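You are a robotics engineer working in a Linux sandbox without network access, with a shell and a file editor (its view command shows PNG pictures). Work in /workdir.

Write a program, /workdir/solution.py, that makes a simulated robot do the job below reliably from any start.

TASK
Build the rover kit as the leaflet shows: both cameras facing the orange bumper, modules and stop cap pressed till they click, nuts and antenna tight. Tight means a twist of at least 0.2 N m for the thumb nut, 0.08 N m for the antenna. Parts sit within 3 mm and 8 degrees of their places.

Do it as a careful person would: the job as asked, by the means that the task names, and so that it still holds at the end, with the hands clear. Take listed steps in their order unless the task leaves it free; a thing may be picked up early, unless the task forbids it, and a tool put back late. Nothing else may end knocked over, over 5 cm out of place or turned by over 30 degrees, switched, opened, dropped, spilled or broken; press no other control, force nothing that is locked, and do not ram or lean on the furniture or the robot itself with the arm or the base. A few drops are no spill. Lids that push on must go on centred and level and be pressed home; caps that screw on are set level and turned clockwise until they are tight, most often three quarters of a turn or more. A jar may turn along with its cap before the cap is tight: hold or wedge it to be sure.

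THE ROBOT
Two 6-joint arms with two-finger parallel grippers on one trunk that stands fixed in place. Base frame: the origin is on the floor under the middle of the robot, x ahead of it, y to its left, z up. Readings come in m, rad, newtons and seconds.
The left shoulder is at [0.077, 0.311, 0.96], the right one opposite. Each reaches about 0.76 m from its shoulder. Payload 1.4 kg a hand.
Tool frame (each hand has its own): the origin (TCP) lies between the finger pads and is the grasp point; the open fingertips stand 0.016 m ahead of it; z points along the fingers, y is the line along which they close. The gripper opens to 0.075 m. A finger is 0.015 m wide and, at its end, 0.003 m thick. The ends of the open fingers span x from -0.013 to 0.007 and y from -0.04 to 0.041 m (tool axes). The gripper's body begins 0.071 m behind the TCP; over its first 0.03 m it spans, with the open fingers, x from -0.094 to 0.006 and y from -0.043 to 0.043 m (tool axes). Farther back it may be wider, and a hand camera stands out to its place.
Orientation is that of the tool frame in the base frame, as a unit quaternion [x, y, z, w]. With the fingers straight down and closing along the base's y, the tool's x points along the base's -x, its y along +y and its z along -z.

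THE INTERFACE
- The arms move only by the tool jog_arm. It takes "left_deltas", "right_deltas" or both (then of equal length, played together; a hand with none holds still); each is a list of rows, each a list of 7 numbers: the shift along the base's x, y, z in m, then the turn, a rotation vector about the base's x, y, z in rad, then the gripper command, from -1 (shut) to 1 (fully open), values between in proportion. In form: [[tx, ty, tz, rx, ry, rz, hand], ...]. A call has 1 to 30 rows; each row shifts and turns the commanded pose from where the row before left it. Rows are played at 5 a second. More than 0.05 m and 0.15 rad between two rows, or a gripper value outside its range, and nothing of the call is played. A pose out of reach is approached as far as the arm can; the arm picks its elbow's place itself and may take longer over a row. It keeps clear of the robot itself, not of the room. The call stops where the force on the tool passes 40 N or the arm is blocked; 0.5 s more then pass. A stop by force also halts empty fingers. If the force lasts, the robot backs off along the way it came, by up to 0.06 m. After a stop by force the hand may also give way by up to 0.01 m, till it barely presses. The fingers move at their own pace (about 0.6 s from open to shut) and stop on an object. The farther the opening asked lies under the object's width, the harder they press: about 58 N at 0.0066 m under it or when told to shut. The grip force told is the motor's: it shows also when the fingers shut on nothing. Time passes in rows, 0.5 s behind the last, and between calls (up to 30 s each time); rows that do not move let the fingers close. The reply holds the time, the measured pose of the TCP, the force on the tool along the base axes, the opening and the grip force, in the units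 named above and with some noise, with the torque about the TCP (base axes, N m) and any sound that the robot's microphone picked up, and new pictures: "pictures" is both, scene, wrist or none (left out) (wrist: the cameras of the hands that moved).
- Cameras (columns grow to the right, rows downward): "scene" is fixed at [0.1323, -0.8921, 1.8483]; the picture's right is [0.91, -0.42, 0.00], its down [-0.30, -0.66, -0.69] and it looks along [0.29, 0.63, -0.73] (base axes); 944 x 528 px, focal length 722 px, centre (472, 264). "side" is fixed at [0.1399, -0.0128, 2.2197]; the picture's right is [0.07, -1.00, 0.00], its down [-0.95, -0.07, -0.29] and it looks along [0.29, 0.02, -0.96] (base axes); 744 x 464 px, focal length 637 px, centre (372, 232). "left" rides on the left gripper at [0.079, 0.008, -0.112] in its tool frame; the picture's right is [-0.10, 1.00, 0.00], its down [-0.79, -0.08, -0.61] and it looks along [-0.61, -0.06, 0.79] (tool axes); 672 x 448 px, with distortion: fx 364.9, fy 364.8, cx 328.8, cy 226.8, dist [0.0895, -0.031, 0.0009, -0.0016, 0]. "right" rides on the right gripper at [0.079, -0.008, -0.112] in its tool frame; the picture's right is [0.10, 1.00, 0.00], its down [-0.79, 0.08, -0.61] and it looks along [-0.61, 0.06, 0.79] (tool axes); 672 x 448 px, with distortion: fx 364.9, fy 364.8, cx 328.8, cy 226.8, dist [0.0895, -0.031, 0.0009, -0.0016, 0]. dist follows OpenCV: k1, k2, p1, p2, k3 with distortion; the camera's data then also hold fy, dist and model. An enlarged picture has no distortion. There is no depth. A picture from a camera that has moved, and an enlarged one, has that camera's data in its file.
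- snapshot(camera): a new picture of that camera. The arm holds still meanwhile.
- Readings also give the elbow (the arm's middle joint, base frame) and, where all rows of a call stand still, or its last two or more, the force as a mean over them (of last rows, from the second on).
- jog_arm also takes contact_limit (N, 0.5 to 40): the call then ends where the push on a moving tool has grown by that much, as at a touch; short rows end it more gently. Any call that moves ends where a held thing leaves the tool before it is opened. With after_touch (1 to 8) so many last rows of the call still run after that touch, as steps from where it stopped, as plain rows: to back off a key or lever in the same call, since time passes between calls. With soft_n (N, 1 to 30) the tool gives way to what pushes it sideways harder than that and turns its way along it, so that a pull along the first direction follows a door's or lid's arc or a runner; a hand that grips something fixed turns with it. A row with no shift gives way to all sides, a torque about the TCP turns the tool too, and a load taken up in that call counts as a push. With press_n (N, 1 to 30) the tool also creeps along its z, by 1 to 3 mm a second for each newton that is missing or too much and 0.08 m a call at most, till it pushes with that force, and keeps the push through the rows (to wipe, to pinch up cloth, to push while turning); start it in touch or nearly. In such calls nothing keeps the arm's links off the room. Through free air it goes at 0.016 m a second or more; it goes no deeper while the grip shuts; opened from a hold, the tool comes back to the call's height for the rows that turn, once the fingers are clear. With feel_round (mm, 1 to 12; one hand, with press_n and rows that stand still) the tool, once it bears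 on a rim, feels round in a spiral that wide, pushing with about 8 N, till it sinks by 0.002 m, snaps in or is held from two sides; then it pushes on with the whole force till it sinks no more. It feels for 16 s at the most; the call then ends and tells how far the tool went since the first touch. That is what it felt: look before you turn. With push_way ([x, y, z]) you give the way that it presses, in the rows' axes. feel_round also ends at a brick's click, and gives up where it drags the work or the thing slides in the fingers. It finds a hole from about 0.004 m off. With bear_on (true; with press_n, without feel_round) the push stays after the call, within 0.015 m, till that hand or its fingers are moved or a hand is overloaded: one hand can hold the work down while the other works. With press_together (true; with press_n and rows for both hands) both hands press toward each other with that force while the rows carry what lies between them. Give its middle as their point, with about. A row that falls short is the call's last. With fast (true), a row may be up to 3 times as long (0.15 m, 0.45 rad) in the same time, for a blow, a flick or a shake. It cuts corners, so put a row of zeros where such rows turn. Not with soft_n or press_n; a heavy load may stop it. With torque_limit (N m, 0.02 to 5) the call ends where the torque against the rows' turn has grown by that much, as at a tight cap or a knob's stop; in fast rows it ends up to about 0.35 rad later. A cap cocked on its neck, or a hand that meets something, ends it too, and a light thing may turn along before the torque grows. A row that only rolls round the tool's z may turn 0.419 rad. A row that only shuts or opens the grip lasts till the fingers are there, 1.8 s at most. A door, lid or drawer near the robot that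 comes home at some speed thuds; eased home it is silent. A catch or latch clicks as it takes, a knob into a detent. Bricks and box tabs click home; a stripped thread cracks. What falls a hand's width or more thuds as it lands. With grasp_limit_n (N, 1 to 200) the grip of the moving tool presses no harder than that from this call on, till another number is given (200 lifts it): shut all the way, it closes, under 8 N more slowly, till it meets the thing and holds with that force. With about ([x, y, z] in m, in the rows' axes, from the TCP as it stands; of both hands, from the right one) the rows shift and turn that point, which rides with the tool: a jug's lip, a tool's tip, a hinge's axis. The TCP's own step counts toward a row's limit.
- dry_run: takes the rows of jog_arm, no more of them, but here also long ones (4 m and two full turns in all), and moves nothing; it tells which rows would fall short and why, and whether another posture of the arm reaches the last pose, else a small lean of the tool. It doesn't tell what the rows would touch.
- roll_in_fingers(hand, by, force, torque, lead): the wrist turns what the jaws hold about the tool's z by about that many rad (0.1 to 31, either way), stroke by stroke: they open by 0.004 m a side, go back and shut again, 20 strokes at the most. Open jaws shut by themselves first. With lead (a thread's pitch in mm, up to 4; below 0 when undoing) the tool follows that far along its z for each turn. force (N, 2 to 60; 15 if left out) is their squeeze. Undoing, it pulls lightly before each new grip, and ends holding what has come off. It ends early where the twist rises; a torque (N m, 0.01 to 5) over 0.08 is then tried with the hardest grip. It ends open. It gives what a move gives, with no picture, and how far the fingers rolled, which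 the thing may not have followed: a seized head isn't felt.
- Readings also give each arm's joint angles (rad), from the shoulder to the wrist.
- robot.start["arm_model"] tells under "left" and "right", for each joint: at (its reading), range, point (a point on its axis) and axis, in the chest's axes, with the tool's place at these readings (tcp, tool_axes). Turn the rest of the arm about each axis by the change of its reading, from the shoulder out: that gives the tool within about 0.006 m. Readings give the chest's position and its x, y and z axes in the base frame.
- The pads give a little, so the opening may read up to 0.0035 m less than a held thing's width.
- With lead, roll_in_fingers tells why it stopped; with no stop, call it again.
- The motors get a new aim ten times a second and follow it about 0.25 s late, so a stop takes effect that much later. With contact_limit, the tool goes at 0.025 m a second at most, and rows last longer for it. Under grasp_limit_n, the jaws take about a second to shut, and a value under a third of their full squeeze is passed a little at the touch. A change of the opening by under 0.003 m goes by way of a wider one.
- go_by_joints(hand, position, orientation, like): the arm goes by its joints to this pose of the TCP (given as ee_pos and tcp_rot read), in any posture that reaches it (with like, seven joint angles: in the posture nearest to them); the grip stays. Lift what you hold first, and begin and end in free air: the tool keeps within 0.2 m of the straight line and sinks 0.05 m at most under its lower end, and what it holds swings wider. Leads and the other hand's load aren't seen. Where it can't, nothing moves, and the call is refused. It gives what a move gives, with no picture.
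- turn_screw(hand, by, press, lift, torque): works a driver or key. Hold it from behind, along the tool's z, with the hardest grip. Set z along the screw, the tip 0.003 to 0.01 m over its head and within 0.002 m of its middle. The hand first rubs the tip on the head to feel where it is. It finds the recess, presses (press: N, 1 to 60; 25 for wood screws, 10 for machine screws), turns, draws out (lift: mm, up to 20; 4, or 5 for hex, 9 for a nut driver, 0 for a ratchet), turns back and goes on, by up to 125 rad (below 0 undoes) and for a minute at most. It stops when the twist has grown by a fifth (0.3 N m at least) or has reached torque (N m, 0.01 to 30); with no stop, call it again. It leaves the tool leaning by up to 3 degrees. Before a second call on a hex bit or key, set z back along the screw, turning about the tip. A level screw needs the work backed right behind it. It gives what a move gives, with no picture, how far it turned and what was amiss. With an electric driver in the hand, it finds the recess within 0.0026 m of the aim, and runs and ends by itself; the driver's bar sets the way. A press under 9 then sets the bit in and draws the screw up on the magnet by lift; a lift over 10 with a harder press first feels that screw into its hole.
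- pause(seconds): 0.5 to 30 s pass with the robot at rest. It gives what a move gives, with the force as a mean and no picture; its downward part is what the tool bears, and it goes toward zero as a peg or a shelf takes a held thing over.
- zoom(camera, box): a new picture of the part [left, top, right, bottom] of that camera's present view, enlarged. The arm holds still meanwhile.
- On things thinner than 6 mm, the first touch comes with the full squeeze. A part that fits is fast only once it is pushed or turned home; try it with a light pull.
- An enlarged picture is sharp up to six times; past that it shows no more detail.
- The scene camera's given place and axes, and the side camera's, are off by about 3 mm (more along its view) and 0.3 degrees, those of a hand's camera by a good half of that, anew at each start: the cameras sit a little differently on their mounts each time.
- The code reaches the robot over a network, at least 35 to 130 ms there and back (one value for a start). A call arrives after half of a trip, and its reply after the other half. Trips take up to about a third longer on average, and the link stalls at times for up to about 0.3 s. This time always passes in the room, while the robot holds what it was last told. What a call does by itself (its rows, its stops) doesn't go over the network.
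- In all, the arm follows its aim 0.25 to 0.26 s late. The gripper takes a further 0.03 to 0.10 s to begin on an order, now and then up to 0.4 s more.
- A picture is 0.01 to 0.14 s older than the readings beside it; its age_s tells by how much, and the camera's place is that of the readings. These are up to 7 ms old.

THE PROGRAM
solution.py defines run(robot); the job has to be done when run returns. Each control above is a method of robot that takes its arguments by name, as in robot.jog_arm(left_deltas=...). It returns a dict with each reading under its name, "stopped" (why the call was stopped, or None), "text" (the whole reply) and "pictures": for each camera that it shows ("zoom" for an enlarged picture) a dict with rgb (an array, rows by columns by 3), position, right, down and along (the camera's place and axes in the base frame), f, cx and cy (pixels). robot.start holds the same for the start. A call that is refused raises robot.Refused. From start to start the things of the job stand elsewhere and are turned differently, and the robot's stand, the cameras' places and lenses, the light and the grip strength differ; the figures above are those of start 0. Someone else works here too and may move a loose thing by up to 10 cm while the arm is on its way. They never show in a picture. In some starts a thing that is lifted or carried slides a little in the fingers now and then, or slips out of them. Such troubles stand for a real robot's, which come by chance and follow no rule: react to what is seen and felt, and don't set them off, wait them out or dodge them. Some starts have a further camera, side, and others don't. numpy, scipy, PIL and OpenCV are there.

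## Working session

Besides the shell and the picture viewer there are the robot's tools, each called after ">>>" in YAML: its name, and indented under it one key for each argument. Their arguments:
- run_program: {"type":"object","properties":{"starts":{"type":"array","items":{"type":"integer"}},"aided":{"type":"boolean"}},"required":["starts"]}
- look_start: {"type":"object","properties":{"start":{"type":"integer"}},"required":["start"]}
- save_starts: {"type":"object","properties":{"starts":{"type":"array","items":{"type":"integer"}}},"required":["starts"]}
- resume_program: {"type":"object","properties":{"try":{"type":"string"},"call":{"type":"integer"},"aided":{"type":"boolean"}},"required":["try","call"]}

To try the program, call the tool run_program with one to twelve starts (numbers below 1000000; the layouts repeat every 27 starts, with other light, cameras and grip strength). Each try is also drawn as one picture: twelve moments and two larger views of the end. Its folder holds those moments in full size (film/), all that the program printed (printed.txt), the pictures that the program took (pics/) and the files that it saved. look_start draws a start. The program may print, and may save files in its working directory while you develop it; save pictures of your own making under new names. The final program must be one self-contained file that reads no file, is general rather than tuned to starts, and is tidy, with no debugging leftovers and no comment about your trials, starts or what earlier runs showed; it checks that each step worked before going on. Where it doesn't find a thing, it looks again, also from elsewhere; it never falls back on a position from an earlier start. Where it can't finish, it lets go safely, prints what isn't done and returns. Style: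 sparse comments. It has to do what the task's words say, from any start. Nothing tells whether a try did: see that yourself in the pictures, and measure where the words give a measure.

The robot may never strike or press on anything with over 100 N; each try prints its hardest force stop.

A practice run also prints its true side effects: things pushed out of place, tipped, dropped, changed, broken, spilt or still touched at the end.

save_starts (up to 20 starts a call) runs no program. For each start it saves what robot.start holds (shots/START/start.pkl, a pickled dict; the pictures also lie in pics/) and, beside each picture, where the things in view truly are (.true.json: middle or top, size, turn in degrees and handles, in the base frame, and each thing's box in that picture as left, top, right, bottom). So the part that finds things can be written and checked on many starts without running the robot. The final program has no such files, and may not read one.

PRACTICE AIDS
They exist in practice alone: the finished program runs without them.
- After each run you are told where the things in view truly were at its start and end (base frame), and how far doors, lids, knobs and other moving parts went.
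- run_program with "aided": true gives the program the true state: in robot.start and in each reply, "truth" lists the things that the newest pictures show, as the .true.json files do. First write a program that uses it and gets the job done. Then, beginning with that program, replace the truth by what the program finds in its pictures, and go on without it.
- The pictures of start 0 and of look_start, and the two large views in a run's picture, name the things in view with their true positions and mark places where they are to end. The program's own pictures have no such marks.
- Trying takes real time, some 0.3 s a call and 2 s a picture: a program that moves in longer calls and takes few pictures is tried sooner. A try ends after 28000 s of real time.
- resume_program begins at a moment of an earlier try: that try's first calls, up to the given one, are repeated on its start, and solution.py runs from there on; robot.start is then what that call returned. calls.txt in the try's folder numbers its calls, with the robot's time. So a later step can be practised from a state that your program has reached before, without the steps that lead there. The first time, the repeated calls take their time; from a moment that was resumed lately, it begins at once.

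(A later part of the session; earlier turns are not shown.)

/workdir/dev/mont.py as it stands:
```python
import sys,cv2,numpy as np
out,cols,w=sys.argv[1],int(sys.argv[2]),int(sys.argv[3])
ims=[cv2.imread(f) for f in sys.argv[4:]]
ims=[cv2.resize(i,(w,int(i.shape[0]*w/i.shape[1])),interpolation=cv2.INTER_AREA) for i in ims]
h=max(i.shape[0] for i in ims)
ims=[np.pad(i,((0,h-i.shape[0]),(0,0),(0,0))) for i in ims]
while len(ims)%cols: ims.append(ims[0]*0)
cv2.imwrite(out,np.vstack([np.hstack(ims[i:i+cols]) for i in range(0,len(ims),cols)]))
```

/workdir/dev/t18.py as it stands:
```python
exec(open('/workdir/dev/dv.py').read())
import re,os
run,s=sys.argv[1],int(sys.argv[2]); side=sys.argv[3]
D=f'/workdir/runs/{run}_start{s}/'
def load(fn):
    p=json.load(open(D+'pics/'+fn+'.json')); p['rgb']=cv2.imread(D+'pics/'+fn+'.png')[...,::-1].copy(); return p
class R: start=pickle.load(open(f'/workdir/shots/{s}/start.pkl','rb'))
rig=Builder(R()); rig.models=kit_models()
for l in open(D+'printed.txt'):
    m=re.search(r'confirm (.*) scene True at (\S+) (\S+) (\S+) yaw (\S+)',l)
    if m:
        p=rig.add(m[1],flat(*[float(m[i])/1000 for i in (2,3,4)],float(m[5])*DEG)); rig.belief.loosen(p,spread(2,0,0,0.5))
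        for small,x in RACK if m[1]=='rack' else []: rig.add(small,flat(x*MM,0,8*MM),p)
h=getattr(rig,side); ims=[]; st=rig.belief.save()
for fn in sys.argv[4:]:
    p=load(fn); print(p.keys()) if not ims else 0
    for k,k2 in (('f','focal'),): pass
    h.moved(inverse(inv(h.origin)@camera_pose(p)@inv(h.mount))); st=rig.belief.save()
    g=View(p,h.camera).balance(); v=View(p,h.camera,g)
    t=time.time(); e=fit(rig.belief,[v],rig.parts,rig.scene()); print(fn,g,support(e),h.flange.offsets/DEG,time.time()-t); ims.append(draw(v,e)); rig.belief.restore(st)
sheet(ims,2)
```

```bash
cd /workdir; sed -n '/checkpoint 8/,$p' runs/019_start12/printed.txt | cut -c1-170 | sed -n 200,420p
```

```text
493/979     l grip w 24.6 54.2
494/988     l move n 28 err 1.2 -0.3 -0.2 -0.1 0.3 0.8 push [0 0 0] F [-10.6, 2.6, 0.8] w 24.6
496/991   track v[496] x1 nut 0.80/60 | moved 0.1 -0.0 -0.2 -0.0 -0.1 0.0 | off -0.2 -0.1 -0.1 0.0 -0.5 -0.1
497/992     l grip w 25.0 54.2
498/1000    >> jog_arm [] stopped in row 17 (left hand): the torque grew by the amount asked; the commanded pose is now the measured one
498/1000     l move n 28 err -0.5 -2.1 0.4 -0.2 -0.0 25.8 push [0 0 0] F [-0.9, 0.9, -0.8] w 25.0
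499/1000     l grip w 39.8 0.0
500/1002     l move n 4 err -0.6 0.4 -0.5 0.1 0.2 0.0 w 39.8
500/1002 ==== checkpoint 16 nut
500/1002 PLAN nut 1.00 right tilt 44 head -8 0.1s
502/1006   track v[502] x1 nut 0.78/65 | moved -0.1 -0.6 -0.0 0.0 0.0 0.0
503/1007     r move n 2 err -0.7 0.2 -0.4 -0.2 -0.0 0.2 w 39.9
504/1008     r move n 3 err -0.7 0.5 -0.5 0.1 0.2 -0.0 w 39.9
505/1009     r grip w 23.5 53.6
506/1010     r move n 4 err -1.2 0.0 -1.7 0.1 0.1 -0.3 w 23.5
510/1018   track v[509, 510] x1 base 0.78/42 nut 0.73/107 | moved -1.7 1.8 1.0 0.0 0.2 0.3 | off -0.3 -2.6 35.6 0.2 0.4 0.3
511/1020     r move n 4 err -0.1 1.4 -0.8 -0.2 0.2 0.0 w 23.5
513/1020   track v[512, 513] x1 base 0.80/41 nut 0.73/104 | moved -0.2 -0.6 0.6 -0.1 -0.1 -0.0 | off -0.5 0.7 20.3 -0.3 0.1 0.1
514/1025     r move n 16 err -0.3 -0.6 -3.0 -0.3 0.3 0.1 push [ 0.   0.  -1.4] F [-7.9, -3.1, -2.4] w 23.5
516/1025   track v[515, 516] x1 base 0.82/20 nut 0.70/106 | moved -0.5 0.4 0.7 -0.0 0.1 -0.1 | off -0.9 -0.4 11.1 -0.3 0.4 0.0
517/1027     r move n 2 err 1.2 0.7 -3.1 -0.1 0.2 0.0 push [ 0.   0.  -0.4] F [1.2, 0.7, 0.5] w 23.4
518/1028     r grip w 48.2 0.1
520/1028   track v[519, 520] x1 nut 0.78/114 | moved 0.6 0.5 -3.7 0.4 -0.1 0.0 | off -0.3 0.1 7.4 0.0 0.3 0.0
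520/1028 > SCREW
520/1028 ARC left 8 -3..-59 tilt 50
520/1028 ARC right 14 81..-23 tilt 56
521/1033     r move n 4 err 0.3 0.0 4.7 0.0 -0.4 -0.0 w 48.2
524/1038   track v[524] x1 nut 0.78/63 | moved -0.0 -0.1 0.0 0.0 -0.0 -0.0 | off -0.4 0.0 7.5 0.0 0.3 0.0
525/1040     r move n 3 err -0.0 -0.7 -0.5 -0.1 0.0 -0.2 w 40.1
527/1043   track v[527] x3 base 0.23/24 plywo 0.06/110 top d 0.18/266 long  0.29/14 long  0.09/17 compu 0.07/18 stere 0.07/31 nut 0.31/39 nut 0.53/85 | moved 1.0 -0.2 -1.
528/1047     r move n 1 err -1.5 -1.6 -5.6 -0.2 1.2 0.1 w 40.3
529/1048     r move n 1 err 0.8 -1.4 -0.5 -0.1 0.5 -0.2 w 40.3
532/1059     r move n 1 err -1.9 -1.3 -4.7 -0.3 0.9 -0.2 w 39.5
533/1060     r move n 1 err 0.5 -0.0 6.8 0.0 -0.6 0.1 w 39.5
534/1060     r move n 1 err -0.4 0.6 0.3 -0.0 0.2 0.0 w 39.5
537/1072   track v[537] x3 base 0.53/20 plywo 0.04/119 top d 0.19/263 long  0.30/18 long  0.19/18 compu 0.02/22 stere 0.39/27 nut 0.34/41 nut 0.57/85 | moved 0.7 -1.3 -3.
538/1076     r move n 1 err -2.6 -0.3 -3.6 -0.3 0.8 0.1 w 39.8
539/1076     r move n 1 err -1.4 0.0 -3.1 -0.2 0.6 0.1 w 39.7
540/1077     r move n 1 err -2.1 -0.2 -3.1 -0.2 0.9 -0.1 w 39.7
543/1088     r move n 1 err -0.1 0.8 -4.6 0.1 0.8 -0.2 w 39.6
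544/1088     r move n 1 err 0.0 -1.3 -2.4 -0.6 0.4 -0.3 w 39.6
547/1098   track v[547] x3 base 0.53/19 plywo 0.06/130 top d 0.22/261 long  0.28/16 long  0.32/20 long  0.17/19 compu 0.02/25 stere 0.34/29 nut 0.24/43 nut 0.58/85 | move
548/1102     r move n 1 err -1.0 0.1 -5.9 -0.2 0.5 0.1 w 40.1
549/1103     r move n 1 err -3.3 -0.4 -3.4 -0.2 0.9 -0.0 w 40.1
550/1103     r move n 1 err -0.2 -0.6 -4.5 -0.0 0.3 -0.0 w 40.1
553/1114     r move n 1 err -0.6 -0.9 -3.8 -0.1 1.0 -0.1 w 40.1
554/1115     r move n 1 err -2.8 -0.7 -3.3 -0.6 0.8 0.1 w 40.1
555/1116     r move n 1 err -2.7 0.1 -3.8 -0.2 0.9 -0.1 w 40.1
558/1126   track v[558] x3 base 0.38/17 plywo 0.05/140 top d 0.18/262 long  0.36/17 long  0.21/23 long  0.09/19 compu 0.13/23 stere 0.35/35 nut 0.36/39 nut 0.55/85 | move
559/1130     r move n 1 err -1.3 -0.1 -3.6 -0.1 0.4 0.2 w 39.8
560/1131     r move n 1 err -1.2 -0.7 0.8 -0.4 0.4 -0.3 w 39.8
561/1132     r grip w 24.5 54.0
562/1138     r move n 28 err -0.7 0.0 0.3 -0.1 0.1 0.2 push [0 0 0] F [-3.1, -1.2, 0.2] w 24.0
564/1141     r move n 1 err 0.1 -0.5 -4.0 0.1 0.6 -0.0 w 40.2
565/1142     r move n 1 err 0.2 -0.6 -3.4 -0.4 0.4 -0.1 w 40.2
566/1143     r grip w 24.7 54.4
567/1149     r move n 28 err -1.9 -0.2 -4.0 -0.4 0.7 0.2 push [0 0 0] F [-5.6, -3.5, 0.3] w 24.7
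569/1152   track v[569] x3 base 0.20/16 plywo 0.07/161 top d 0.20/261 long  0.25/17 long  0.17/26 long  0.09/20 compu 0.23/25 stere 0.29/35 nut 0.43/41 nut 0.54/84 | move
570/1156     r move n 1 err -1.6 -0.6 -3.1 -0.0 0.5 -0.0 w 40.1
571/1157     r move n 1 err -2.1 -1.2 -1.6 -0.3 0.7 -0.1 w 40.1
572/1158     r move n 1 err -1.1 -0.7 -2.2 -0.1 0.6 -0.1 w 40.1
573/1159     r grip w 24.7 53.6
574/1167     r move n 28 err -0.7 -0.2 -4.1 -0.3 0.0 0.0 push [0 0 0] F [-5.0, -2.8, 0.2] w 24.7
576/1170     r move n 1 err -1.4 0.5 -3.3 -0.2 0.3 0.1 w 39.9
577/1171     r move n 1 err -2.0 -1.8 -0.9 -0.2 0.8 -0.1 w 39.9
578/1172     r move n 1 err -1.3 -1.1 -1.1 -0.1 0.7 -0.2 w 39.9
579/1173     r grip w 23.3 53.9
580/1180     r move n 28 err -1.1 0.3 -2.8 -0.4 0.3 0.1 push [0 0 0] F [-6.2, -2.7, -2.0] w 23.3
582/1183   track v[582] x3 base 0.37/27 plywo 0.06/158 top d 0.24/290 long  0.42/24 long  0.25/29 long  0.22/25 compu 0.28/48 stere 0.07/35 nut 0.24/20 nut 0.80/67 | move
583/1186     r move n 1 err -0.2 -0.5 -3.3 -0.6 0.3 -0.1 w 40.3
586/1197     r move n 1 err -1.9 -0.6 -10.3 -0.3 1.2 -0.0 w 39.8
587/1197     r move n 1 err -0.9 -0.7 -0.0 -0.2 0.4 -0.1 w 39.8
590/1207   track v[590] x3 base 0.41/43 plywo 0.07/105 top d 0.18/286 long  0.28/15 long  0.16/17 long  0.11/18 compu 0.28/27 stere 0.18/25 nut 0.78/72 | moved 2.2 1.7 7.
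591/1210     r move n 1 err -2.6 -1.2 -5.6 -0.4 1.1 -0.1 w 40.4
592/1211     r move n 1 err 1.3 0.7 2.1 0.2 -0.2 0.2 w 40.4
595/1227     r move n 1 err -5.0 -0.1 -9.7 -0.5 1.6 -0.1 w 39.9
596/1228     r move n 1 err -3.4 0.3 -4.4 -0.4 1.1 0.0 w 40.1
597/1228     r move n 1 err -0.5 -0.1 0.6 0.2 -0.3 -0.1 w 40.1
600/1243   track v[600] x1 base 0.31/44 plywo 0.09/72 top d 0.17/337 stere 0.03/16 nut 0.27/28 nut 0.81/79 | moved 0.2 1.8 0.8 -0.4 0.2 0.1 | off 7.1 2.7 17.6 -2.6 -1.6 0
601/1245     r move n 1 err 2.4 -0.1 -1.4 0.0 -0.8 0.2 w 4.3
602/1246     r move n 1 err 1.9 -0.7 -2.3 -0.2 -0.7 0.1 w 4.3
603/1247     r move n 1 err 1.4 -0.7 -2.4 -0.1 -0.7 0.0 w 4.3
606/1256     r move n 1 err -4.0 -0.2 -7.8 -0.3 0.5 -0.1 w 39.9
607/1256     r move n 1 err -4.3 -0.4 -2.8 -0.3 0.9 -0.1 w 39.9
608/1257     r move n 1 err -2.2 -0.1 -3.0 -0.3 0.7 -0.1 w 39.9
611/1266   track v[611] x2 base 0.32/43 plywo 0.03/29 top d 0.17/336 nut 0.42/36 nut 0.81/65 | moved 1.5 -0.2 2.4 -0.1 -0.3 -0.0 | off 8.0 3.0 20.1 -2.7 -1.9 0.1
612/1270     r move n 1 err -3.1 -1.1 -4.9 -0.3 1.3 -0.1 w 40.3
613/1270     r move n 1 err -0.4 -0.4 3.4 -0.0 0.0 -0.1 w 40.3
616/1282     r move n 1 err 1.7 1.0 -1.9 -0.0 -0.4 0.2 w 40.0
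617/1283     r move n 1 err -3.3 -0.6 -3.5 -0.4 1.2 -0.1 w 40.0
618/1284     r move n 1 err -2.3 -0.5 -3.1 -0.1 0.8 0.0 w 40.0
621/1296   track v[621] x1 base 0.16/44 plywo 0.03/13 top d 0.15/331 nut 0.25/29 nut 0.84/79 | moved 0.5 0.0 0.7 0.3 -0.2 -0.1 | off 7.9 3.1 20.8 -2.4 -2.1 0.1
622/1297     r move n 1 err 0.9 0.4 2.7 -0.0 -0.6 0.2 w 40.1
627/1318   track v[627] x3 base 0.37/43 plywo 0.05/17 top d 0.09/337 nut 0.21/48 nut 0.70/85 | moved 1.1 0.4 7.0 1.8 0.8 0.1 | off 8.6 3.4 27.9 -0.6 -1.4 0.1
628/1321     r move n 1 err -1.8 -1.2 -3.6 -0.1 0.9 -0.3 w 40.5
629/1322     r move n 1 err -1.8 -1.5 -4.6 -0.2 0.7 -0.0 w 40.5
630/1323     r move n 1 err -2.2 -0.9 -1.9 -0.2 0.8 -0.0 w 40.5
633/1334     r move n 1 err 11.5 0.9 15.0 0.5 -4.1 -0.2 w 40.5
634/1335     r move n 1 err -4.0 -3.6 -17.5 -1.2 1.2 -0.4 w 40.5
635/1336     r move n 1 err -0.7 -0.8 9.6 0.0 -1.1 0.1 w 40.2
638/1347   track v[638] x2 base 0.12/39 top d 0.12/283 nut 0.22/22 nut 0.76/61 | moved 0.6 -0.9 -5.4 0.9 -0.9 0.3 | off 8.8 2.5 22.5 0.3 -2.3 0.1
639/1349     r move n 1 err -4.1 -1.2 -6.8 -0.4 1.2 0.2 w 39.9
640/1350     r move n 1 err 0.4 0.0 3.3 0.1 -0.1 -0.1 w 39.9
645/1371   track v[645] x3 base 0.18/43 top d 0.12/310 nut 0.15/38 nut 0.82/86 | moved 2.7 0.0 4.4 -1.4 0.2 -0.1 | off 11.4 2.7 26.9 -1.2 -2.1 0.1
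646/1374     r move n 1 err -3.6 -0.9 -11.2 -0.7 1.6 -0.1 w 39.5
647/1375     r move n 1 err -4.2 -1.8 -7.5 -0.4 1.3 -0.1 w 39.5
648/1376     r move n 1 err -2.4 -0.8 -5.4 -0.1 0.9 -0.1 w 39.5
651/1387     r move n 1 err 0.4 3.1 10.8 1.4 -1.6 0.5 w 39.8
652/1388     r move n 1 err 3.6 1.9 11.1 0.7 -2.1 0.3 w 39.8
653/1389     r move n 1 err -3.6 -0.9 -7.4 -0.3 1.5 0.1 w 39.8
656/1400   track v[656] x2 base 0.35/33 top d 0.13/288 nut 0.31/20 nut 0.79/84 | moved 0.1 -0.0 -4.4 -0.9 -0.1 0.0 | off 11.8 2.6 22.5 -2.0 -2.2 0.1
657/1402     r move n 1 err -2.0 -2.4 0.1 -0.6 0.6 -0.2 w 40.3
658/1403     r move n 1 err -1.2 -0.4 -1.4 -0.3 0.4 0.0 w 40.3
661/1420     r move n 1 err 3.6 1.8 -1.7 0.5 -0.9 0.3 w 40.2
662/1420     r move n 1 err -3.4 -2.9 -14.5 -1.2 2.4 -0.6 w 40.0
663/1421     r move n 1 err -2.5 -0.6 -0.2 0.0 0.6 -0.2 w 40.0
666/1433   track v[666] x1 base 0.19/31 top d 0.12/293 nut 0.23/19 nut 0.73/84 | moved -1.1 0.4 -0.3 -0.2 -0.0 -0.3 | off 11.7 2.9 22.2 -2.3 -2.2 0.1
667/1434     r move n 1 err -0.9 -0.5 -0.1 -0.1 0.5 -0.0 w 40.0
670/1446     r move n 1 err 1.0 -0.1 -1.5 -0.0 -0.0 0.0 w 40.2
671/1449    >> jog_arm [] stopped in row 4 (right hand): the held thing left the tool; the commanded pose is now the measured one
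673/1451   track v[673] x1 base 0.13/38 top d 0.14/305 nut 0.29/22 nut 0.75/81 | moved -0.2 -0.3 -0.6 -0.2 -0.1 0.0 | off 11.7 2.9 21.6 -2.4 -2.3 0.1
674/1453     r move n 1 err -0.1 0.8 -0.4 0.1 0.0 0.2 w 40.3
675/1454     r grip w 0.0 39.3
676/1460     r move n 28 err -0.7 -0.6 -2.0 -0.9 0.1 -0.1 push [0 0 0] F [1.3, 0.4, 1.3] w 0.0
678/1464     r move n 1 err 1.0 -0.8 1.0 -0.0 -0.2 -0.1 w 40.1
679/1467    >> jog_arm [] stopped in row 4 (right hand): the held thing left the tool; the commanded pose is now the measured one
681/1469   track v[681] x2 base 0.49/36 plywo 0.10/16 top d 0.17/311 nut 0.24/25 nut 0.71/58 | moved 0.9 -0.6 -2.8 0.2 -0.2 -0.1 | off 12.5 2.5 18.9 -2.2 -2.6 0.1
682/1472     r grip w 22.8 54.0
683/1478     r move n 28 err -2.9 -0.3 -5.4 -0.0 0.7 0.4 push [0 0 0] F [2.3, 0.9, 0.3] w 22.8
685/1482     r move n 1 err -4.6 -2.5 -11.3 -0.5 1.9 0.1 w 39.9
686/1483     r move n 1 err -2.2 -0.7 -4.1 -0.3 0.8 -0.0 w 39.9
687/1483     r move n 1 err -1.4 0.2 2.2 0.1 0.2 0.1 w 39.9
690/1498   track v[690] x3 base 0.21/40 plywo 0.09/27 top d 0.17/315 nut 0.18/28 nut 0.79/78 | moved -3.8 1.2 1.8 -0.8 -0.2 -0.1 | off 9.0 3.5 20.7 -3.1 -2.8 0.1
691/1502     r move n 1 err 2.1 -0.1 -5.6 -0.2 -0.0 -0.1 w 4.3
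692/1503     r move n 1 err -6.1 -1.9 -4.4 -0.6 2.0 0.1 w 39.9
693/1504     r move n 1 err -3.5 -1.1 -2.7 -0.3 1.3 -0.1 w 39.9
696/1516     r move n 1 err -0.3 0.8 -5.0 -0.3 0.5 0.3 w 39.9
697/1516     r move n 1 err -1.5 -0.2 -2.3 -0.1 0.9 -0.1 w 39.9
700/1527   track v[700] x1 base 0.16/44 top d 0.17/317 nut 0.40/34 nut 0.82/80 | moved 0.6 -0.3 0.3 0.3 -0.2 0.2 | off 8.9 3.4 21.0 -2.8 -3.0 0.1
701/1529     r move n 1 err -1.1 0.6 -0.5 0.1 0.5 0.3 w 40.0
704/1540     r move n 1 err 2.6 -0.5 0.9 0.1 -0.2 0.0 w 40.2
705/1542     r move n 1 err -4.1 -1.4 -9.2 -0.4 2.0 -0.2 w 40.4
706/1542     r move n 1 err -1.8 0.7 1.0 0.0 -0.0 -0.1 w 40.4
709/1553   track v[709] x2 base 0.14/43 top d 0.09/334 nut 0.20/43 nut 0.78/57 | moved 0.2 0.2 5.7 -0.0 -0.1 0.1 | off 8.8 4.0 26.7 -2.8 -3.1 0.1
710/1557    >> jog_arm [] stopped in row 4 (right hand): the held thing left the tool; the commanded pose is now the measured one
712/1560   track v[712] x2 base 0.21/42 top d 0.11/286 nut 0.41/32 nut 0.81/86 | moved 0.6 -0.4 -3.8 -0.1 0.2 0.2 | off 8.8 3.8 23.0 -2.9 -2.9 0.1
713/1562     r move n 1 err -3.0 -1.4 -5.6 -0.2 1.1 0.0 w 39.8
714/1563     r move n 1 err -0.8 -1.1 -2.8 -0.2 0.5 -0.0 w 39.8
715/1564     r grip w 0.0 41.9
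716/1570     r move n 28 err -0.7 -1.3 -2.8 0.1 0.4 0.3 push [0 0 0] F [4.2, 1.3, -0.3] w 0.0
718/1573   track v[718] x1 base 0.26/44 top d 0.13/324 nut 0.26/38 nut 0.82/66 | moved 0.7 -0.3 -0.6 0.2 -0.0 0.0 | off 8.8 3.6 22.4 -2.7 -3.0 0.1
723/1594   track v[723] x1 base 0.22/40 top d 0.12/304 nut 0.26/29 nut 0.82/85 | moved 0.2 -0.1 -0.5 -0.1 0.1 0.1 | off 8.8 3.5 21.8 -2.8 -2.8 0.1
724/1596     r move n 1 err 4.7 -0.3 5.0 0.5 -1.6 0.2 w 39.6
725/1596     r move n 1 err -5.0 -2.1 -10.9 -0.8 2.1 -0.2 w 39.5
726/1597     r move n 1 err -0.9 0.2 -1.5 0.0 0.5 0.0 w 39.5
729/1610     r move n 1 err 8.7 0.7 17.8 0.9 -4.0 0.1 w 40.0
730/1610     r move n 1 err -5.3 -2.2 -16.9 -0.7 2.0 -0.1 w 40.0
731/1611     r move n 1 err -5.8 -0.8 -3.7 -0.4 0.9 0.0 w 40.0
734/1620   track v[734] x2 base 0.26/43 top d 0.07/319 nut 0.16/44 nut 0.80/59 | moved -0.3 0.3 5.9 0.4 -0.2 0.1 | off 8.6 3.8 27.8 -2.4 -3.1 0.1
735/1623     r move n 1 err -3.3 0.6 -4.7 -0.1 0.6 0.1 w 40.1
736/1624     r move n 1 err -9.3 -0.6 -17.5 -0.7 3.1 0.5 w 40.4
737/1624     r move n 1 err -2.4 -3.1 -2.5 -0.3 1.0 -0.5 w 40.0
740/1636     r move n 1 err 7.9 0.7 17.0 0.8 -4.2 0.0 w 40.4
741/1637     r move n 1 err -0.3 -2.1 -7.8 -0.5 0.5 -0.4 w 40.4
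742/1638     r move n 1 err -3.9 -3.3 -12.2 -0.9 1.5 -0.2 w 40.4
745/1649   track v[745] x3 base 0.26/41 top d 0.08/289 nut 0.29/39 nut 0.72/85 | moved 2.9 1.3 1.4 -1.4 2.2 -0.1 | off 11.3 4.7 29.2 -3.8 -0.8 0.0
746/1652     r move n 1 err -5.4 -1.2 -2.7 0.0 1.2 -0.2 w 39.8
747/1653     r move n 1 err -5.7 -1.1 -3.6 -0.0 1.3 -0.2 w 39.8
748/1654     r move n 1 err -7.0 -1.7 -10.4 -0.5 2.1 -0.2 w 39.8
751/1666     r move n 1 err 7.4 -0.6 15.9 0.8 -3.8 -0.4 w 40.2
752/1666     r move n 1 err 1.0 -2.6 -7.7 -0.3 -0.4 -0.2 w 40.2
753/1667     r move n 1 err -4.5 -4.6 -15.0 -1.1 1.8 -0.3 w 40.2
756/1679   track v[756] x1 base 0.32/31 top d 0.09/281 nut 0.37/38 nut 0.79/84 | moved 1.2 1.0 0.3 -0.2 -0.0 0.4 | off 11.3 5.3 29.5 -4.0 -0.9 0.0
757/1681     r move n 1 err -12.9 -2.2 -8.2 -0.5 2.4 0.2 w 40.2
758/1682     r move n 1 err -14.1 -2.6 -19.0 -0.9 3.8 0.1 w 40.2
759/1683     r move n 2 err -5.7 -1.7 -3.7 -0.1 0.2 0.1 w 40.2
762/1695     r move n 1 err 0.3 3.5 19.5 2.0 -3.3 0.9 w 40.1
763/1696     r move n 1 err -2.6 -1.5 3.0 0.7 -0.7 -0.0 w 40.1
764/1696     r move n 1 err -6.6 -2.5 -7.3 0.3 1.2 -0.1 w 40.1
767/1706   track v[767] x3 base 0.28/21 top d 0.10/282 nut 0.21/51 nut 0.50/61 | moved 0.1 0.4 2.9 -0.1 -0.2 0.1 | off 11.4 5.5 32.4 -4.1 -1.2 0.0
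768/1709     r move n 1 err -9.9 -5.6 -13.0 -1.0 2.3 -0.5 w 40.1
769/1710     r move n 1 err -9.4 -3.3 -13.6 -0.6 2.2 -0.3 w 40.1
770/1711     r move n 1 err -10.2 -3.4 -14.4 -0.6 2.4 -0.1 w 40.1
773/1723     r move n 1 err -6.7 -0.3 -2.8 0.8 0.4 0.6 w 39.9
774/1724     r move n 1 err -6.3 -1.8 -2.1 0.1 0.6 -0.3 w 39.9
775/1724     r move n 1 err -7.6 -2.4 -7.6 -0.6 1.1 -0.3 w 39.9
778/1734   track v[778] x3 base 0.24/20 top d 0.08/255 nut 0.74/85 | moved -1.9 -1.2 -10.5 -1.9 0.0 -0.1 | off 9.9 4.4 21.9 -6.1 -1.1 -0.0
779/1738     r move n 1 err -4.0 -1.0 -2.7 0.1 0.5 0.3 w 39.8
780/1739     r move n 1 err -3.7 0.0 -2.5 -0.0 0.5 0.1 w 39.8
781/1740     r move n 1 err -8.7 -1.2 -15.8 -0.5 3.1 0.2 w 39.8
784/1752     r move n 1 err 8.6 1.5 17.6 1.3 -4.3 0.1 w 39.8
785/1752     r move n 1 err 0.1 -2.9 -10.5 -0.6 0.3 -0.3 w 40.1
786/1754     r move n 1 err -4.8 -4.7 -14.0 -1.3 1.8 -0.7 w 40.4
789/1765   track v[789] x1 base 0.22/31 top d 0.13/294 nut 0.32/22 nut 0.71/59 | moved -0.9 0.1 0.6 0.1 -0.1 0.1 | off 9.6 4.2 22.5 -6.0 -1.3 -0.0
790/1766     r move n 1 err -5.4 -1.2 -15.4 -0.5 2.6 -1.1 w 40.1
791/1767     r move n 1 err -4.7 -1.6 -3.9 -0.2 1.7 -1.1 w 40.1
792/1768     r move n 1 err -3.0 -1.1 3.5 0.1 0.6 -1.1 w 40.1
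795/1779     r move n 1 err 2.0 -0.6 4.3 0.1 -1.3 -1.0 w 40.1
796/1780     r move n 1 err -4.4 -2.4 -10.6 -0.7 1.6 -1.1 w 40.0
797/1781     r move n 1 err -3.1 -1.4 -6.7 -0.3 1.2 -1.0 w 40.0
800/1792   track v[800] x2 base 0.14/31 top d 0.13/283 nut 0.17/21 nut 0.75/84 | moved -1.3 -0.6 -2.5 0.5 -0.0 -0.2 | off 9.2 3.5 20.0 -5.5 -1.3 -0.0
801/1795     r move n 1 err -1.5 -0.9 -2.8 -0.1 0.7 -1.2 w 40.2
802/1795     r move n 1 err -0.9 -0.8 -2.7 -0.1 0.6 -1.2 w 40.2
805/1808     r move n 1 err -1.1 -0.8 0.3 -0.1 0.1 -1.4 w 40.2
806/1809     r move n 1 err 1.1 -0.3 0.7 -0.1 -0.2 -1.4 w 40.2
807/1810     r move n 1 err 0.8 -0.3 0.5 -0.1 -0.1 -1.4 w 40.2
810/1820   track v[810] x3 base 0.18/35 top d 0.16/309 nut 0.27/20 nut 0.68/62 | moved -0.4 -0.4 -0.7 -0.1 -0.1 0.0 | off 9.1 3.4 19.3 -5.6 -1.4 -0.0
811/1824     r move n 1 err -1.9 -1.0 -9.7 -0.4 1.2 -1.3 w 40.0
812/1825     r move n 1 err -1.8 -0.7 -3.4 -0.2 0.8 -1.2 w 40.0
813/1825     r move n 1 err 1.4 0.2 7.7 0.2 -0.7 -1.2 w 40.0
816/1837     r move n 1 err 0.1 -0.4 -2.0 -0.1 0.3 -1.2 w 40.0
817/1840    >> jog_arm [] stopped in row 4 (right hand): the held thing left the tool; the commanded pose is now the measured one
819/1842   track v[819] x1 base 0.36/44 plywo 0.12/35 top d 0.19/315 compu 0.07/17 nut 0.42/46 nut 0.81/73 | moved 0.4 0.1 0.3 -0.1 -0.3 0.0 | off 9.2 3.4 19.6 -5.7 -1.7 
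820/1844     r move n 1 err 2.5 -0.4 6.8 0.4 -1.3 -0.1 w 40.0
821/1844     r move n 1 err -2.4 -1.1 -10.7 -0.4 1.4 -0.0 w 40.0
822/1845     r move n 1 err -0.4 0.2 6.7 0.1 -0.4 -0.1 w 40.1
823/1846     r grip w 0.0 40.6
824/1852     r move n 28 err -1.0 -0.9 -1.2 -0.5 0.3 -0.1 push [0 0 0] F [-1.5, -1.2, -0.7] w 0.0
828/1865   track v[828] x1 base 0.24/43 plywo 0.08/17 top d 0.18/318 compu 0.11/13 nut 0.42/48 nut 0.79/74 | moved -0.6 -0.2 0.1 0.1 -0.3 -0.2 | off 9.2 3.4 19.7 -5.6 -1.
829/1867     r move n 1 err -4.2 -2.9 -17.9 -1.1 2.5 -0.5 w 39.9
830/1868     r move n 1 err -1.0 0.3 13.1 0.6 -1.1 0.3 w 39.9
```

```bash
cd /workdir/runs/019_start12; python ../../dev/mont.py /tmp/m.png 2 660 v0524.jpg v0527.jpg v0537.jpg v0582.jpg; tail -30 printed.txt | cut -c1-200
```

```text
883/1996   confirm nut left False at 623 -32 917 yaw -56 | v883:0.47/15
885/1998   confirm nut right False at 623 -32 917 yaw -56 | 
888/2001   confirm nut left False at 623 -32 917 yaw -56 | v888:0.12/59
896/2010   confirm nut scene False at 623 -32 917 yaw -56 | v894:0.44/31 v895:0.41/32 v896:0.44/31
the nut is not to be seen
896/2010 > FIND
897/2010   confirm nut scene False at 623 -32 917 yaw -56 | 
899/2016   confirm nut right False at 623 -32 917 yaw -56 | 
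901/2018   confirm nut right False at 623 -32 917 yaw -56 | 
903/2022   confirm nut right False at 623 -32 917 yaw -56 | 
906/2025   confirm nut right False at 623 -32 917 yaw -56 | v906:0.15/62
908/2030   confirm nut left False at 623 -32 917 yaw -56 | 
910/2032   confirm nut right False at 623 -32 917 yaw -56 | 
912/2035   confirm nut left False at 623 -32 917 yaw -56 | 
920/2043   confirm nut scene False at 623 -32 917 yaw -56 | v918:0.41/32 v919:0.41/32 v920:0.44/31
the nut is not to be seen
920/2043 > FIND
921/2043   confirm nut scene False at 623 -32 917 yaw -56 | 
923/2050   confirm nut right False at 623 -32 917 yaw -56 | 
925/2052   confirm nut right False at 623 -32 917 yaw -56 | 
927/2056   confirm nut right False at 623 -32 917 yaw -56 | 
929/2059   confirm nut right False at 623 -32 917 yaw -56 | 
931/2063   confirm nut left False at 623 -32 917 yaw -56 | 
933/2066   confirm nut right False at 623 -32 917 yaw -56 | 
935/2068   confirm nut left False at 623 -32 917 yaw -56 | 
943/2077   confirm nut scene False at 623 -32 917 yaw -56 | v941:0.42/32 v942:0.41/32 v943:0.46/30
the nut is not to be seen
943/2077 FAILED the nut could not be fitted
943/2077 wall {'jog_arm': 3441, 'zoom': 380} cpu 346
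                                                                                                                                                                                                        
```

View /tmp/m.png

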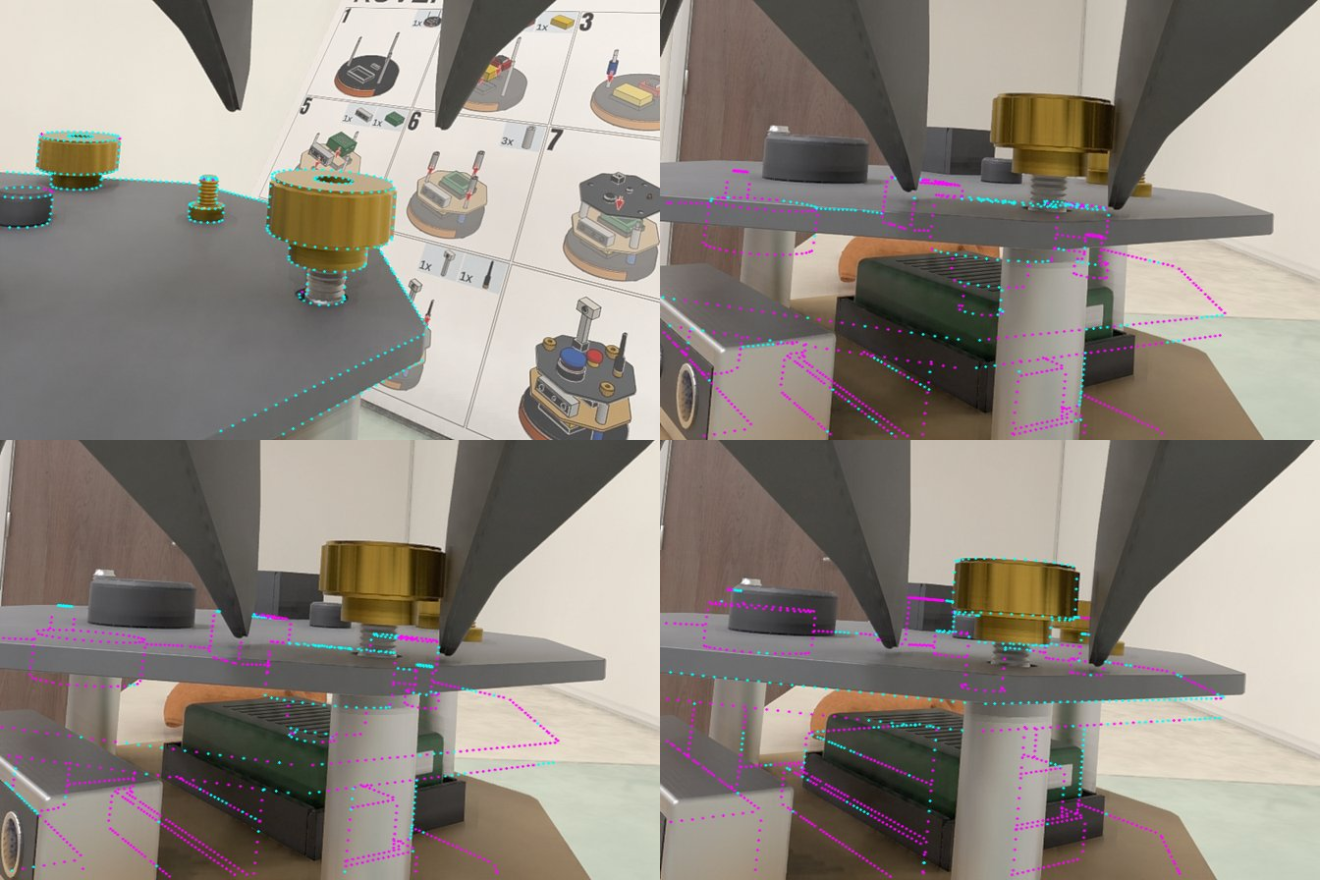

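```bash
cd /workdir/dev; cat t21.py; echo ------; cat t23.py; echo -----; ls ../runs/019_start12 | head -20; ls ../runs/019_start12/pics | sed -n '1,12p'; ls ../runs/019_start12/pics | wc -l; sed -n '520,530p' ../runs/019_start12/calls.txt | cut -c1-200; cat ../runs/019_start12/pics/$(ls ../runs/019_start12/pics | grep json | sed -n 100p)
```

```text
exec(open('/workdir/dev/dv.py').read())
exec(open('/workdir/dev/tail.py').read())
import os
np.set_printoptions(precision=1,suppress=True,linewidth=200)
def loadck(fn,s):
    class R: start=pickle.load(open(f'/workdir/shots/{s}/start.pkl','rb'))
    return restore(Builder,R(),base64.b85encode(open(fn,'rb').read()).decode())[0],R.start
if __name__=='__main__':
  for d in sys.argv[1:]:
    s=int(d.split('start')[1].strip('/')); f=sorted(glob.glob(d+'/ck_*.pkl'))
    if not f: continue
    rig,st=loadck(f[-1],s)
    for h in rig.hands:
        h.note(st); q=h.q; E=gap(h.origin@forward(q)[0],h.root.T@forward(q+sag(q)+h.flange.offsets)[0]); J=gap(forward(q)[0],forward(q+h.flange.offsets)[0])
        print(d[5:],h.side[0],'off',h.flange.offsets/DEG,'root',gap(h.origin,h.root.T)*np.r_[[1000]*3,[1/DEG]*3],'joints@start',J[:3]*1000,'total',E[:3]*1000)
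------
exec(open('/workdir/dev/t18.py').read().split("h=getattr")[0])
h=getattr(rig,side)
for fn in sys.argv[4:]:
    p=load(fn)
    class Z:
        def zoom(s,**k): return dict(pictures={'zoom':p},text='')
    rig.robot=Z(); t=time.time(); r=rig.recognize(h,np.array([.5,0,.7])); v=rig.picture(side,np.array([.5,0,.7]),1); e=[Edges(v,b,rig.scene()) for b in rig.parts]; e=[x for x in e if len(x)>5]; [x.measure(3) for x in e]
    print(fn,r,support(e),h.flange.offsets/DEG,gap(h.origin,h.root.T)*1000,time.time()-t)
-----
calls.txt
ck_0029.pkl
ck_0046.pkl
ck_0073.pkl
ck_0097.pkl
ck_0120.pkl
ck_0146.pkl
ck_0169.pkl
ck_0193.pkl
ck_0228.pkl
ck_0243.pkl
ck_0277.pkl
ck_0298.pkl
ck_0319.pkl
ck_0341.pkl
ck_0365.pkl
ck_0500.pkl
film
film.png
log.pkl
000_left.json
000_left.png
000_right.json
000_right.png
000_scene.json
000_scene.png
000_side.json
000_side.png
004_zoom.json
004_zoom.png
005_zoom.json
005_zoom.png
486
520 1028.2 s zoom
521 1033.1 s jog_arm
522 1036.5 s jog_arm
523 1038.3 s jog_arm
524 1038.3 s zoom
525 1040.3 s jog_arm
526 1042.8 s jog_arm
527 1042.8 s zoom
528 1047.1 s jog_arm
529 1047.8 s jog_arm
530 1054.0 s jog_arm
{"position": [0.5495, 0.159, 0.9086], "right": [0.8816, 0.4624, 0.0942], "down": [-0.0402, -0.1253, 0.9913], "along": [0.4702, -0.8778, -0.0919], "f": 496.7, "cx": 343.4, "cy": 300.5, "age_s": 0.045}
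```

```bash
cd /workdir; sed -n '/checkpoint 15/,$p' runs/019_start1/printed.txt | cut -c1-210 | head -90
```

```text
365/612 ==== checkpoint 15 nut
365/612 PLAN nut 0.10 0.9s
365/612 > RELAY
367/622   track v[367] x1 nut 0.77/66 | moved -0.0 -0.2 -0.0 -0.0 0.0 0.0
368/624     r move n 3 err -1.5 0.9 0.4 0.0 0.0 0.1 w 39.7
369/624     r move n 1 err -0.7 -0.8 0.5 0.1 0.1 0.1 w 39.7
370/626     r move n 3 err -0.1 0.5 0.1 0.0 0.1 0.0 w 39.7
371/627     r grip w 23.2 52.5
the nut slipped out
372/628 > FIND
374/628   confirm nut scene True at 563 -335 740 yaw -90 | v374:0.83/59
374/628 PLAN nut 0.10 0.9s
374/628 > RELAY
375/631    >> jog_arm [] stopped in row 1 (right hand): the held thing left the tool; the commanded pose is now the measured one
the arm was stopped
375/631 PLAN nut 0.10 0.8s
375/631 > RELAY
377/634   track v[377] x1 nut 0.78/66 | moved 0.1 -0.3 -0.0 0.0 0.0 0.0
378/636     r move n 2 err -1.1 -0.1 -1.7 0.1 0.3 -0.0 w 40.1
379/637     r move n 3 err -1.5 -0.1 -0.9 0.0 0.2 -0.0 w 40.1
380/638     r move n 1 err -0.9 -0.0 -0.1 -0.0 0.1 0.1 w 40.1
381/638     r grip w 22.9 52.8
382/640     r move n 4 err -0.0 0.0 0.9 0.0 -0.1 -0.1 w 22.9
382/640 > SET_DOWN
385/646   track v[384, 385] x1 base 0.76/61 nut 0.79/99 | moved 0.2 0.8 0.3 -0.3 -0.0 0.0 | off -0.1 -2.4 23.7 -0.6 -0.1 -0.1
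386/648     r move n 4 err 0.2 0.1 0.2 -0.2 -0.0 0.0 w 22.9
387/650     r move n 3 err 0.6 0.9 0.2 0.3 -0.4 0.0 push [ 0.  0. -1.] F [2.3, 1.9, 1.8] w 22.9
388/651     r move n 2 err -0.1 0.1 0.3 0.2 -0.1 -0.1 push [ 0.   0.  -0.4] F [0.3, -0.7, -0.5] w 22.9
389/652     r grip w 36.1 0.0
390/653     r move n 4 err 0.4 1.5 1.2 0.2 -0.1 0.2 w 36.1
390/653 PLAN nut 0.92 left tilt 52 head -25 0.3s
393/660   track v[393] x1 base 0.75/55 nut 0.78/57 | moved -0.5 0.3 0.0 0.0 0.0 0.0 | off 0.2 1.4 -0.0 0.0 0.0 0.0
394/663     l move n 2 err 0.7 -1.2 -0.5 -0.1 0.2 -0.1 w 39.9
395/664     l move n 3 err 0.2 -0.8 -1.4 -0.0 0.2 -0.1 w 39.9
396/665     l grip w 24.7 53.1
397/666     l move n 4 err -0.0 0.5 -2.3 0.3 0.2 0.1 w 24.7
401/673   track v[400, 401] x1 base 0.79/41 nut 0.77/109 | moved 1.3 -0.2 -0.6 -0.5 -0.4 -0.1 | off 1.5 -1.3 33.5 -0.3 -0.3 -0.0
402/675     l move n 3 err -0.3 1.2 -0.8 0.0 -0.1 0.3 w 24.7
404/675   track v[403, 404] x1 base 0.76/41 nut 0.77/111 | moved 1.1 -0.2 -1.2 -0.1 0.1 -0.1 | off 0.9 1.1 18.5 -0.0 0.0 0.3
405/677     l move n 1 err 0.3 0.0 2.1 -0.2 -0.2 0.1 w 24.7
406/681     l move n 16 err 0.0 -0.6 0.5 -0.3 -0.3 -0.2 push [ 0.   0.  -1.4] F [-4.4, 1.2, 0.3] w 24.7
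408/681   track v[407, 408] x1 base 0.77/29 nut 0.77/110 | moved 1.5 0.4 0.1 -0.0 -0.1 0.0 | off 1.7 -0.1 14.1 -0.3 -0.4 -0.1
409/685     l move n 13 err -1.2 1.0 -5.7 0.0 0.7 0.1 push [ 0.   0.  -1.7] F [-2.7, 2.4, -0.4] w 24.7
411/685   track v[410, 411] x1 base 0.74/17 nut 0.77/98 | moved 1.1 -0.9 -0.6 -0.1 -0.6 -0.1 | off -0.1 -0.1 7.1 -0.1 0.1 -0.2
412/687     l move n 2 err -0.4 0.5 0.9 0.0 -0.1 0.1 push [ 0.   0.  -0.4] F [-5.6, 2.4, 0.4] w 24.7
413/689     l grip w 42.6 0.1
415/689   track v[414, 415] x1 base 0.59/15 nut 0.79/108 | moved 0.2 0.0 0.0 -0.0 -0.3 -0.0 | off 0.2 -0.0 7.1 -0.1 -0.3 -0.2
415/689 > SCREW
415/689 ARC left 8 9..-47 tilt 50
415/689 ARC right 0
416/693     l move n 4 err 0.1 -0.2 -4.0 -0.1 -0.2 0.1 w 42.6
419/698   track v[419] x1 nut 0.79/66 | moved -0.2 -0.2 0.1 0.1 0.1 -0.0 | off -0.0 -0.2 7.3 0.0 -0.1 -0.1
420/700     l move n 3 err 1.2 0.4 8.5 -0.3 -0.6 0.2 w 39.5
422/702   track v[422] x3 base 0.01/13 top d 0.22/187 nut 0.65/40 | moved -1.2 0.7 -10.6 0.3 3.1 0.0 | off -1.2 0.2 -3.3 0.4 2.9 -0.2
423/706     l move n 1 err 0.4 -0.3 0.2 -0.1 -0.4 0.1 w 39.5
424/706     l grip w 24.5 52.8
425/714     l move n 28 err 0.5 -1.1 4.2 0.1 0.3 0.0 push [0 0 0] F [3.5, -0.5, 0.8] w 24.3
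427/717     l move n 1 err 0.3 0.9 -0.3 0.1 0.1 0.1 w 40.1
428/718     l grip w 24.9 53.2
429/725     l move n 28 err -0.2 -0.5 0.3 0.2 0.3 0.5 push [0 0 0] F [-2.2, -0.2, 0.4] w 24.9
431/728   track v[431] x2 top d 0.36/173 nut 0.76/75 | moved -0.6 -0.3 6.5 0.1 1.5 0.1 | off -1.5 0.5 3.2 0.5 4.4 -0.2
432/730     l move n 1 err 0.3 1.3 2.5 -0.2 -0.6 -0.0 w 39.8
435/739     l move n 1 err 2.0 -0.8 6.0 -0.3 -0.9 -0.0 w 39.9
436/740     l move n 1 err 0.2 0.1 0.1 -0.0 -0.2 -0.0 w 39.9
439/747   track v[439] x2 top d 0.29/161 nut 0.75/46 | moved -1.0 0.2 -5.3 0.3 -2.2 -0.1 | off -2.4 0.5 -2.2 0.8 2.2 -0.2
440/749     l move n 1 err -0.4 -1.5 0.4 -0.2 -0.3 0.2 w 39.7
441/750     l grip w 24.3 53.0
442/756     l move n 28 err -0.9 -0.4 0.6 0.5 0.8 0.1 push [0 0 0] F [5.9, -0.8, 2.0] w 23.6
444/760     l move n 1 err 0.7 0.2 -1.5 0.1 -0.0 0.0 w 40.1
445/761     l grip w 24.6 52.8
446/768     l move n 28 err 0.1 0.5 -1.5 0.6 0.6 0.1 push [0 0 0] F [-2.3, 1.1, 0.8] w 24.4
448/771   track v[448] x2 top d 0.38/191 nut 0.74/59 | moved -0.2 -0.1 5.4 0.1 -1.0 0.2 | off -2.4 0.6 3.2 0.9 1.3 -0.2
449/773     l move n 1 err -1.0 0.1 -0.5 -0.0 0.2 0.0 w 40.4
452/781     l move n 1 err 0.0 -0.4 3.3 -0.2 -0.6 -0.1 w 40.4
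455/788   track v[455] x3 base 0.03/15 top d 0.21/183 nut 0.76/21 | moved -0.3 1.7 -10.0 0.2 0.6 -0.1 | off -2.8 2.6 -6.8 1.1 1.8 -0.2
456/791     l move n 1 err 1.3 -0.5 3.1 -0.3 -0.9 0.0 w 40.0
457/792     l move n 1 err 0.6 -0.7 4.2 -0.3 -0.6 -0.1 w 40.0
458/792     l move n 1 err -0.6 0.0 0.8 -0.1 -0.1 0.1 w 40.0
459/793     l grip w 23.3 53.2
460/801     l move n 28 err -0.3 0.9 -0.3 0.9 0.7 0.1 push [0 0 0] F [-3.7, 0.2, 0.0] w 23.3
462/804     l move n 1 err -0.1 -0.5 -1.5 0.1 -0.1 -0.0 w 40.3
463/805     l grip w 24.2 53.3
464/812     l move n 28 err 0.4 0.4 -2.1 0.4 0.2 0.5 push [0 0 0] F [-5.6, 1.0, -0.5] w 23.6
466/814   track v[466] x3 base 0.85/13 top d 0.31/181 nut 0.79/48 | moved 0.2 -0.8 3.9 -0.4 3.6 0.2 | off -1.5 1.3 -2.9 0.6 5.4 -0.2
467/817     l move n 1 err 1.9 -0.3 3.0 0.0 -0.0 -0.1 w 40.4
468/818     l move n 1 err 0.5 0.4 1.6 -0.1 -0.5 -0.1 w 40.4
469/819     l grip w 24.3 52.9
470/826     l move n 28 err 0.0 1.6 1.0 0.1 -0.1 0.1 push [0 0 0] F [-8.2, 1.3, -0.5] w 24.2
472/829     l move n 1 err -0.5 0.4 0.3 0.2 -0.0 0.3 w 40.1
473/830     l grip w 24.9 53.3
```

```bash
cd /workdir/runs/019_start1; python ../../dev/mont.py /tmp/m.png 2 660 v0419.jpg v0422.jpg v0431.jpg v0439.jpg; cat ../../dev/t18.py; cat ../../dev/dv.py
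```

```text
exec(open('/workdir/dev/dv.py').read())
import re,os
run,s=sys.argv[1],int(sys.argv[2]); side=sys.argv[3]
D=f'/workdir/runs/{run}_start{s}/'
def load(fn):
    p=json.load(open(D+'pics/'+fn+'.json')); p['rgb']=cv2.imread(D+'pics/'+fn+'.png')[...,::-1].copy(); return p
class R: start=pickle.load(open(f'/workdir/shots/{s}/start.pkl','rb'))
rig=Builder(R()); rig.models=kit_models()
for l in open(D+'printed.txt'):
    m=re.search(r'confirm (.*) scene True at (\S+) (\S+) (\S+) yaw (\S+)',l)
    if m:
        p=rig.add(m[1],flat(*[float(m[i])/1000 for i in (2,3,4)],float(m[5])*DEG)); rig.belief.loosen(p,spread(2,0,0,0.5))
        for small,x in RACK if m[1]=='rack' else []: rig.add(small,flat(x*MM,0,8*MM),p)
h=getattr(rig,side); ims=[]; st=rig.belief.save()
for fn in sys.argv[4:]:
    p=load(fn); print(p.keys()) if not ims else 0
    for k,k2 in (('f','focal'),): pass
    h.moved(inverse(inv(h.origin)@camera_pose(p)@inv(h.mount))); st=rig.belief.save()
    g=View(p,h.camera).balance(); v=View(p,h.camera,g)
    t=time.time(); e=fit(rig.belief,[v],rig.parts,rig.scene()); print(fn,g,support(e),h.flange.offsets/DEG,time.time()-t); ims.append(draw(v,e)); rig.belief.restore(st)
sheet(ims,2)
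import glob, pickle, json, sys, time
_src=''.join(open(f).read() for f in sorted(glob.glob('/workdir/src/[a-y]_*.py')))
exec(compile(_src,'src','exec'))
np.set_printoptions(precision=4,suppress=True,linewidth=170)
def draw(view,edges=None,bodies=None,scene=None,k=1,gamma=1.0):
    im=cv2.resize((255*(view.rgb/255.)**gamma).astype(np.uint8),None,fx=k,fy=k,interpolation=cv2.INTER_CUBIC)
    if bodies is not None: edges=[Edges(view,b,scene or bodies) for b in bodies]
    for e in edges:
        if e.view is not view or not len(e): continue
        s=e.support() if hasattr(e,'found') else np.ones(len(e))
        for uv,w in zip(e.place(),s):
            cv2.circle(im,tuple(int(x) for x in ((uv+0.5)*k-0.5)*16),14,(0,255,255) if w>0.4 else (255,0,255),-1,cv2.LINE_AA,4)
    return im
def sheet(ims,cols,fn='/tmp/m.png'):
    h=max(i.shape[0] for i in ims);w=max(i.shape[1] for i in ims)
    ims=[np.pad(i,((0,h-i.shape[0]),(0,w-i.shape[1]),(0,0))) for i in ims]
    while len(ims)%cols: ims.append(ims[0]*0)
    cv2.imwrite(fn,np.vstack([np.hstack(ims[i:i+cols]) for i in range(0,len(ims),cols)])[...,::-1])
NAMES={'rover base':'base','rover battery':'battery','rover computer':'computer','camera mast':'mast','motor driver':'driver','thumb nut':'nut'}
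def truth(s):
    seen={}
    for c in ['scene','side','left','right']:
        for t in json.load(open(f'/workdir/shots/{s}/pics/000_{c}.true.json'))['things']: seen[(t['name'],tuple(t['centre']))]=t
    return [(NAMES.get(t['name'],t['name']),flat(t['centre'][0],t['centre'][1],t['foot_top_z'][0],t['yaw']*DEG)) for t in seen.values()]
def tcp(r,h): return pose(r[h+'_ee_pos'],Rotation.from_quat(r[h+'_tcp_rot']).as_matrix())
```

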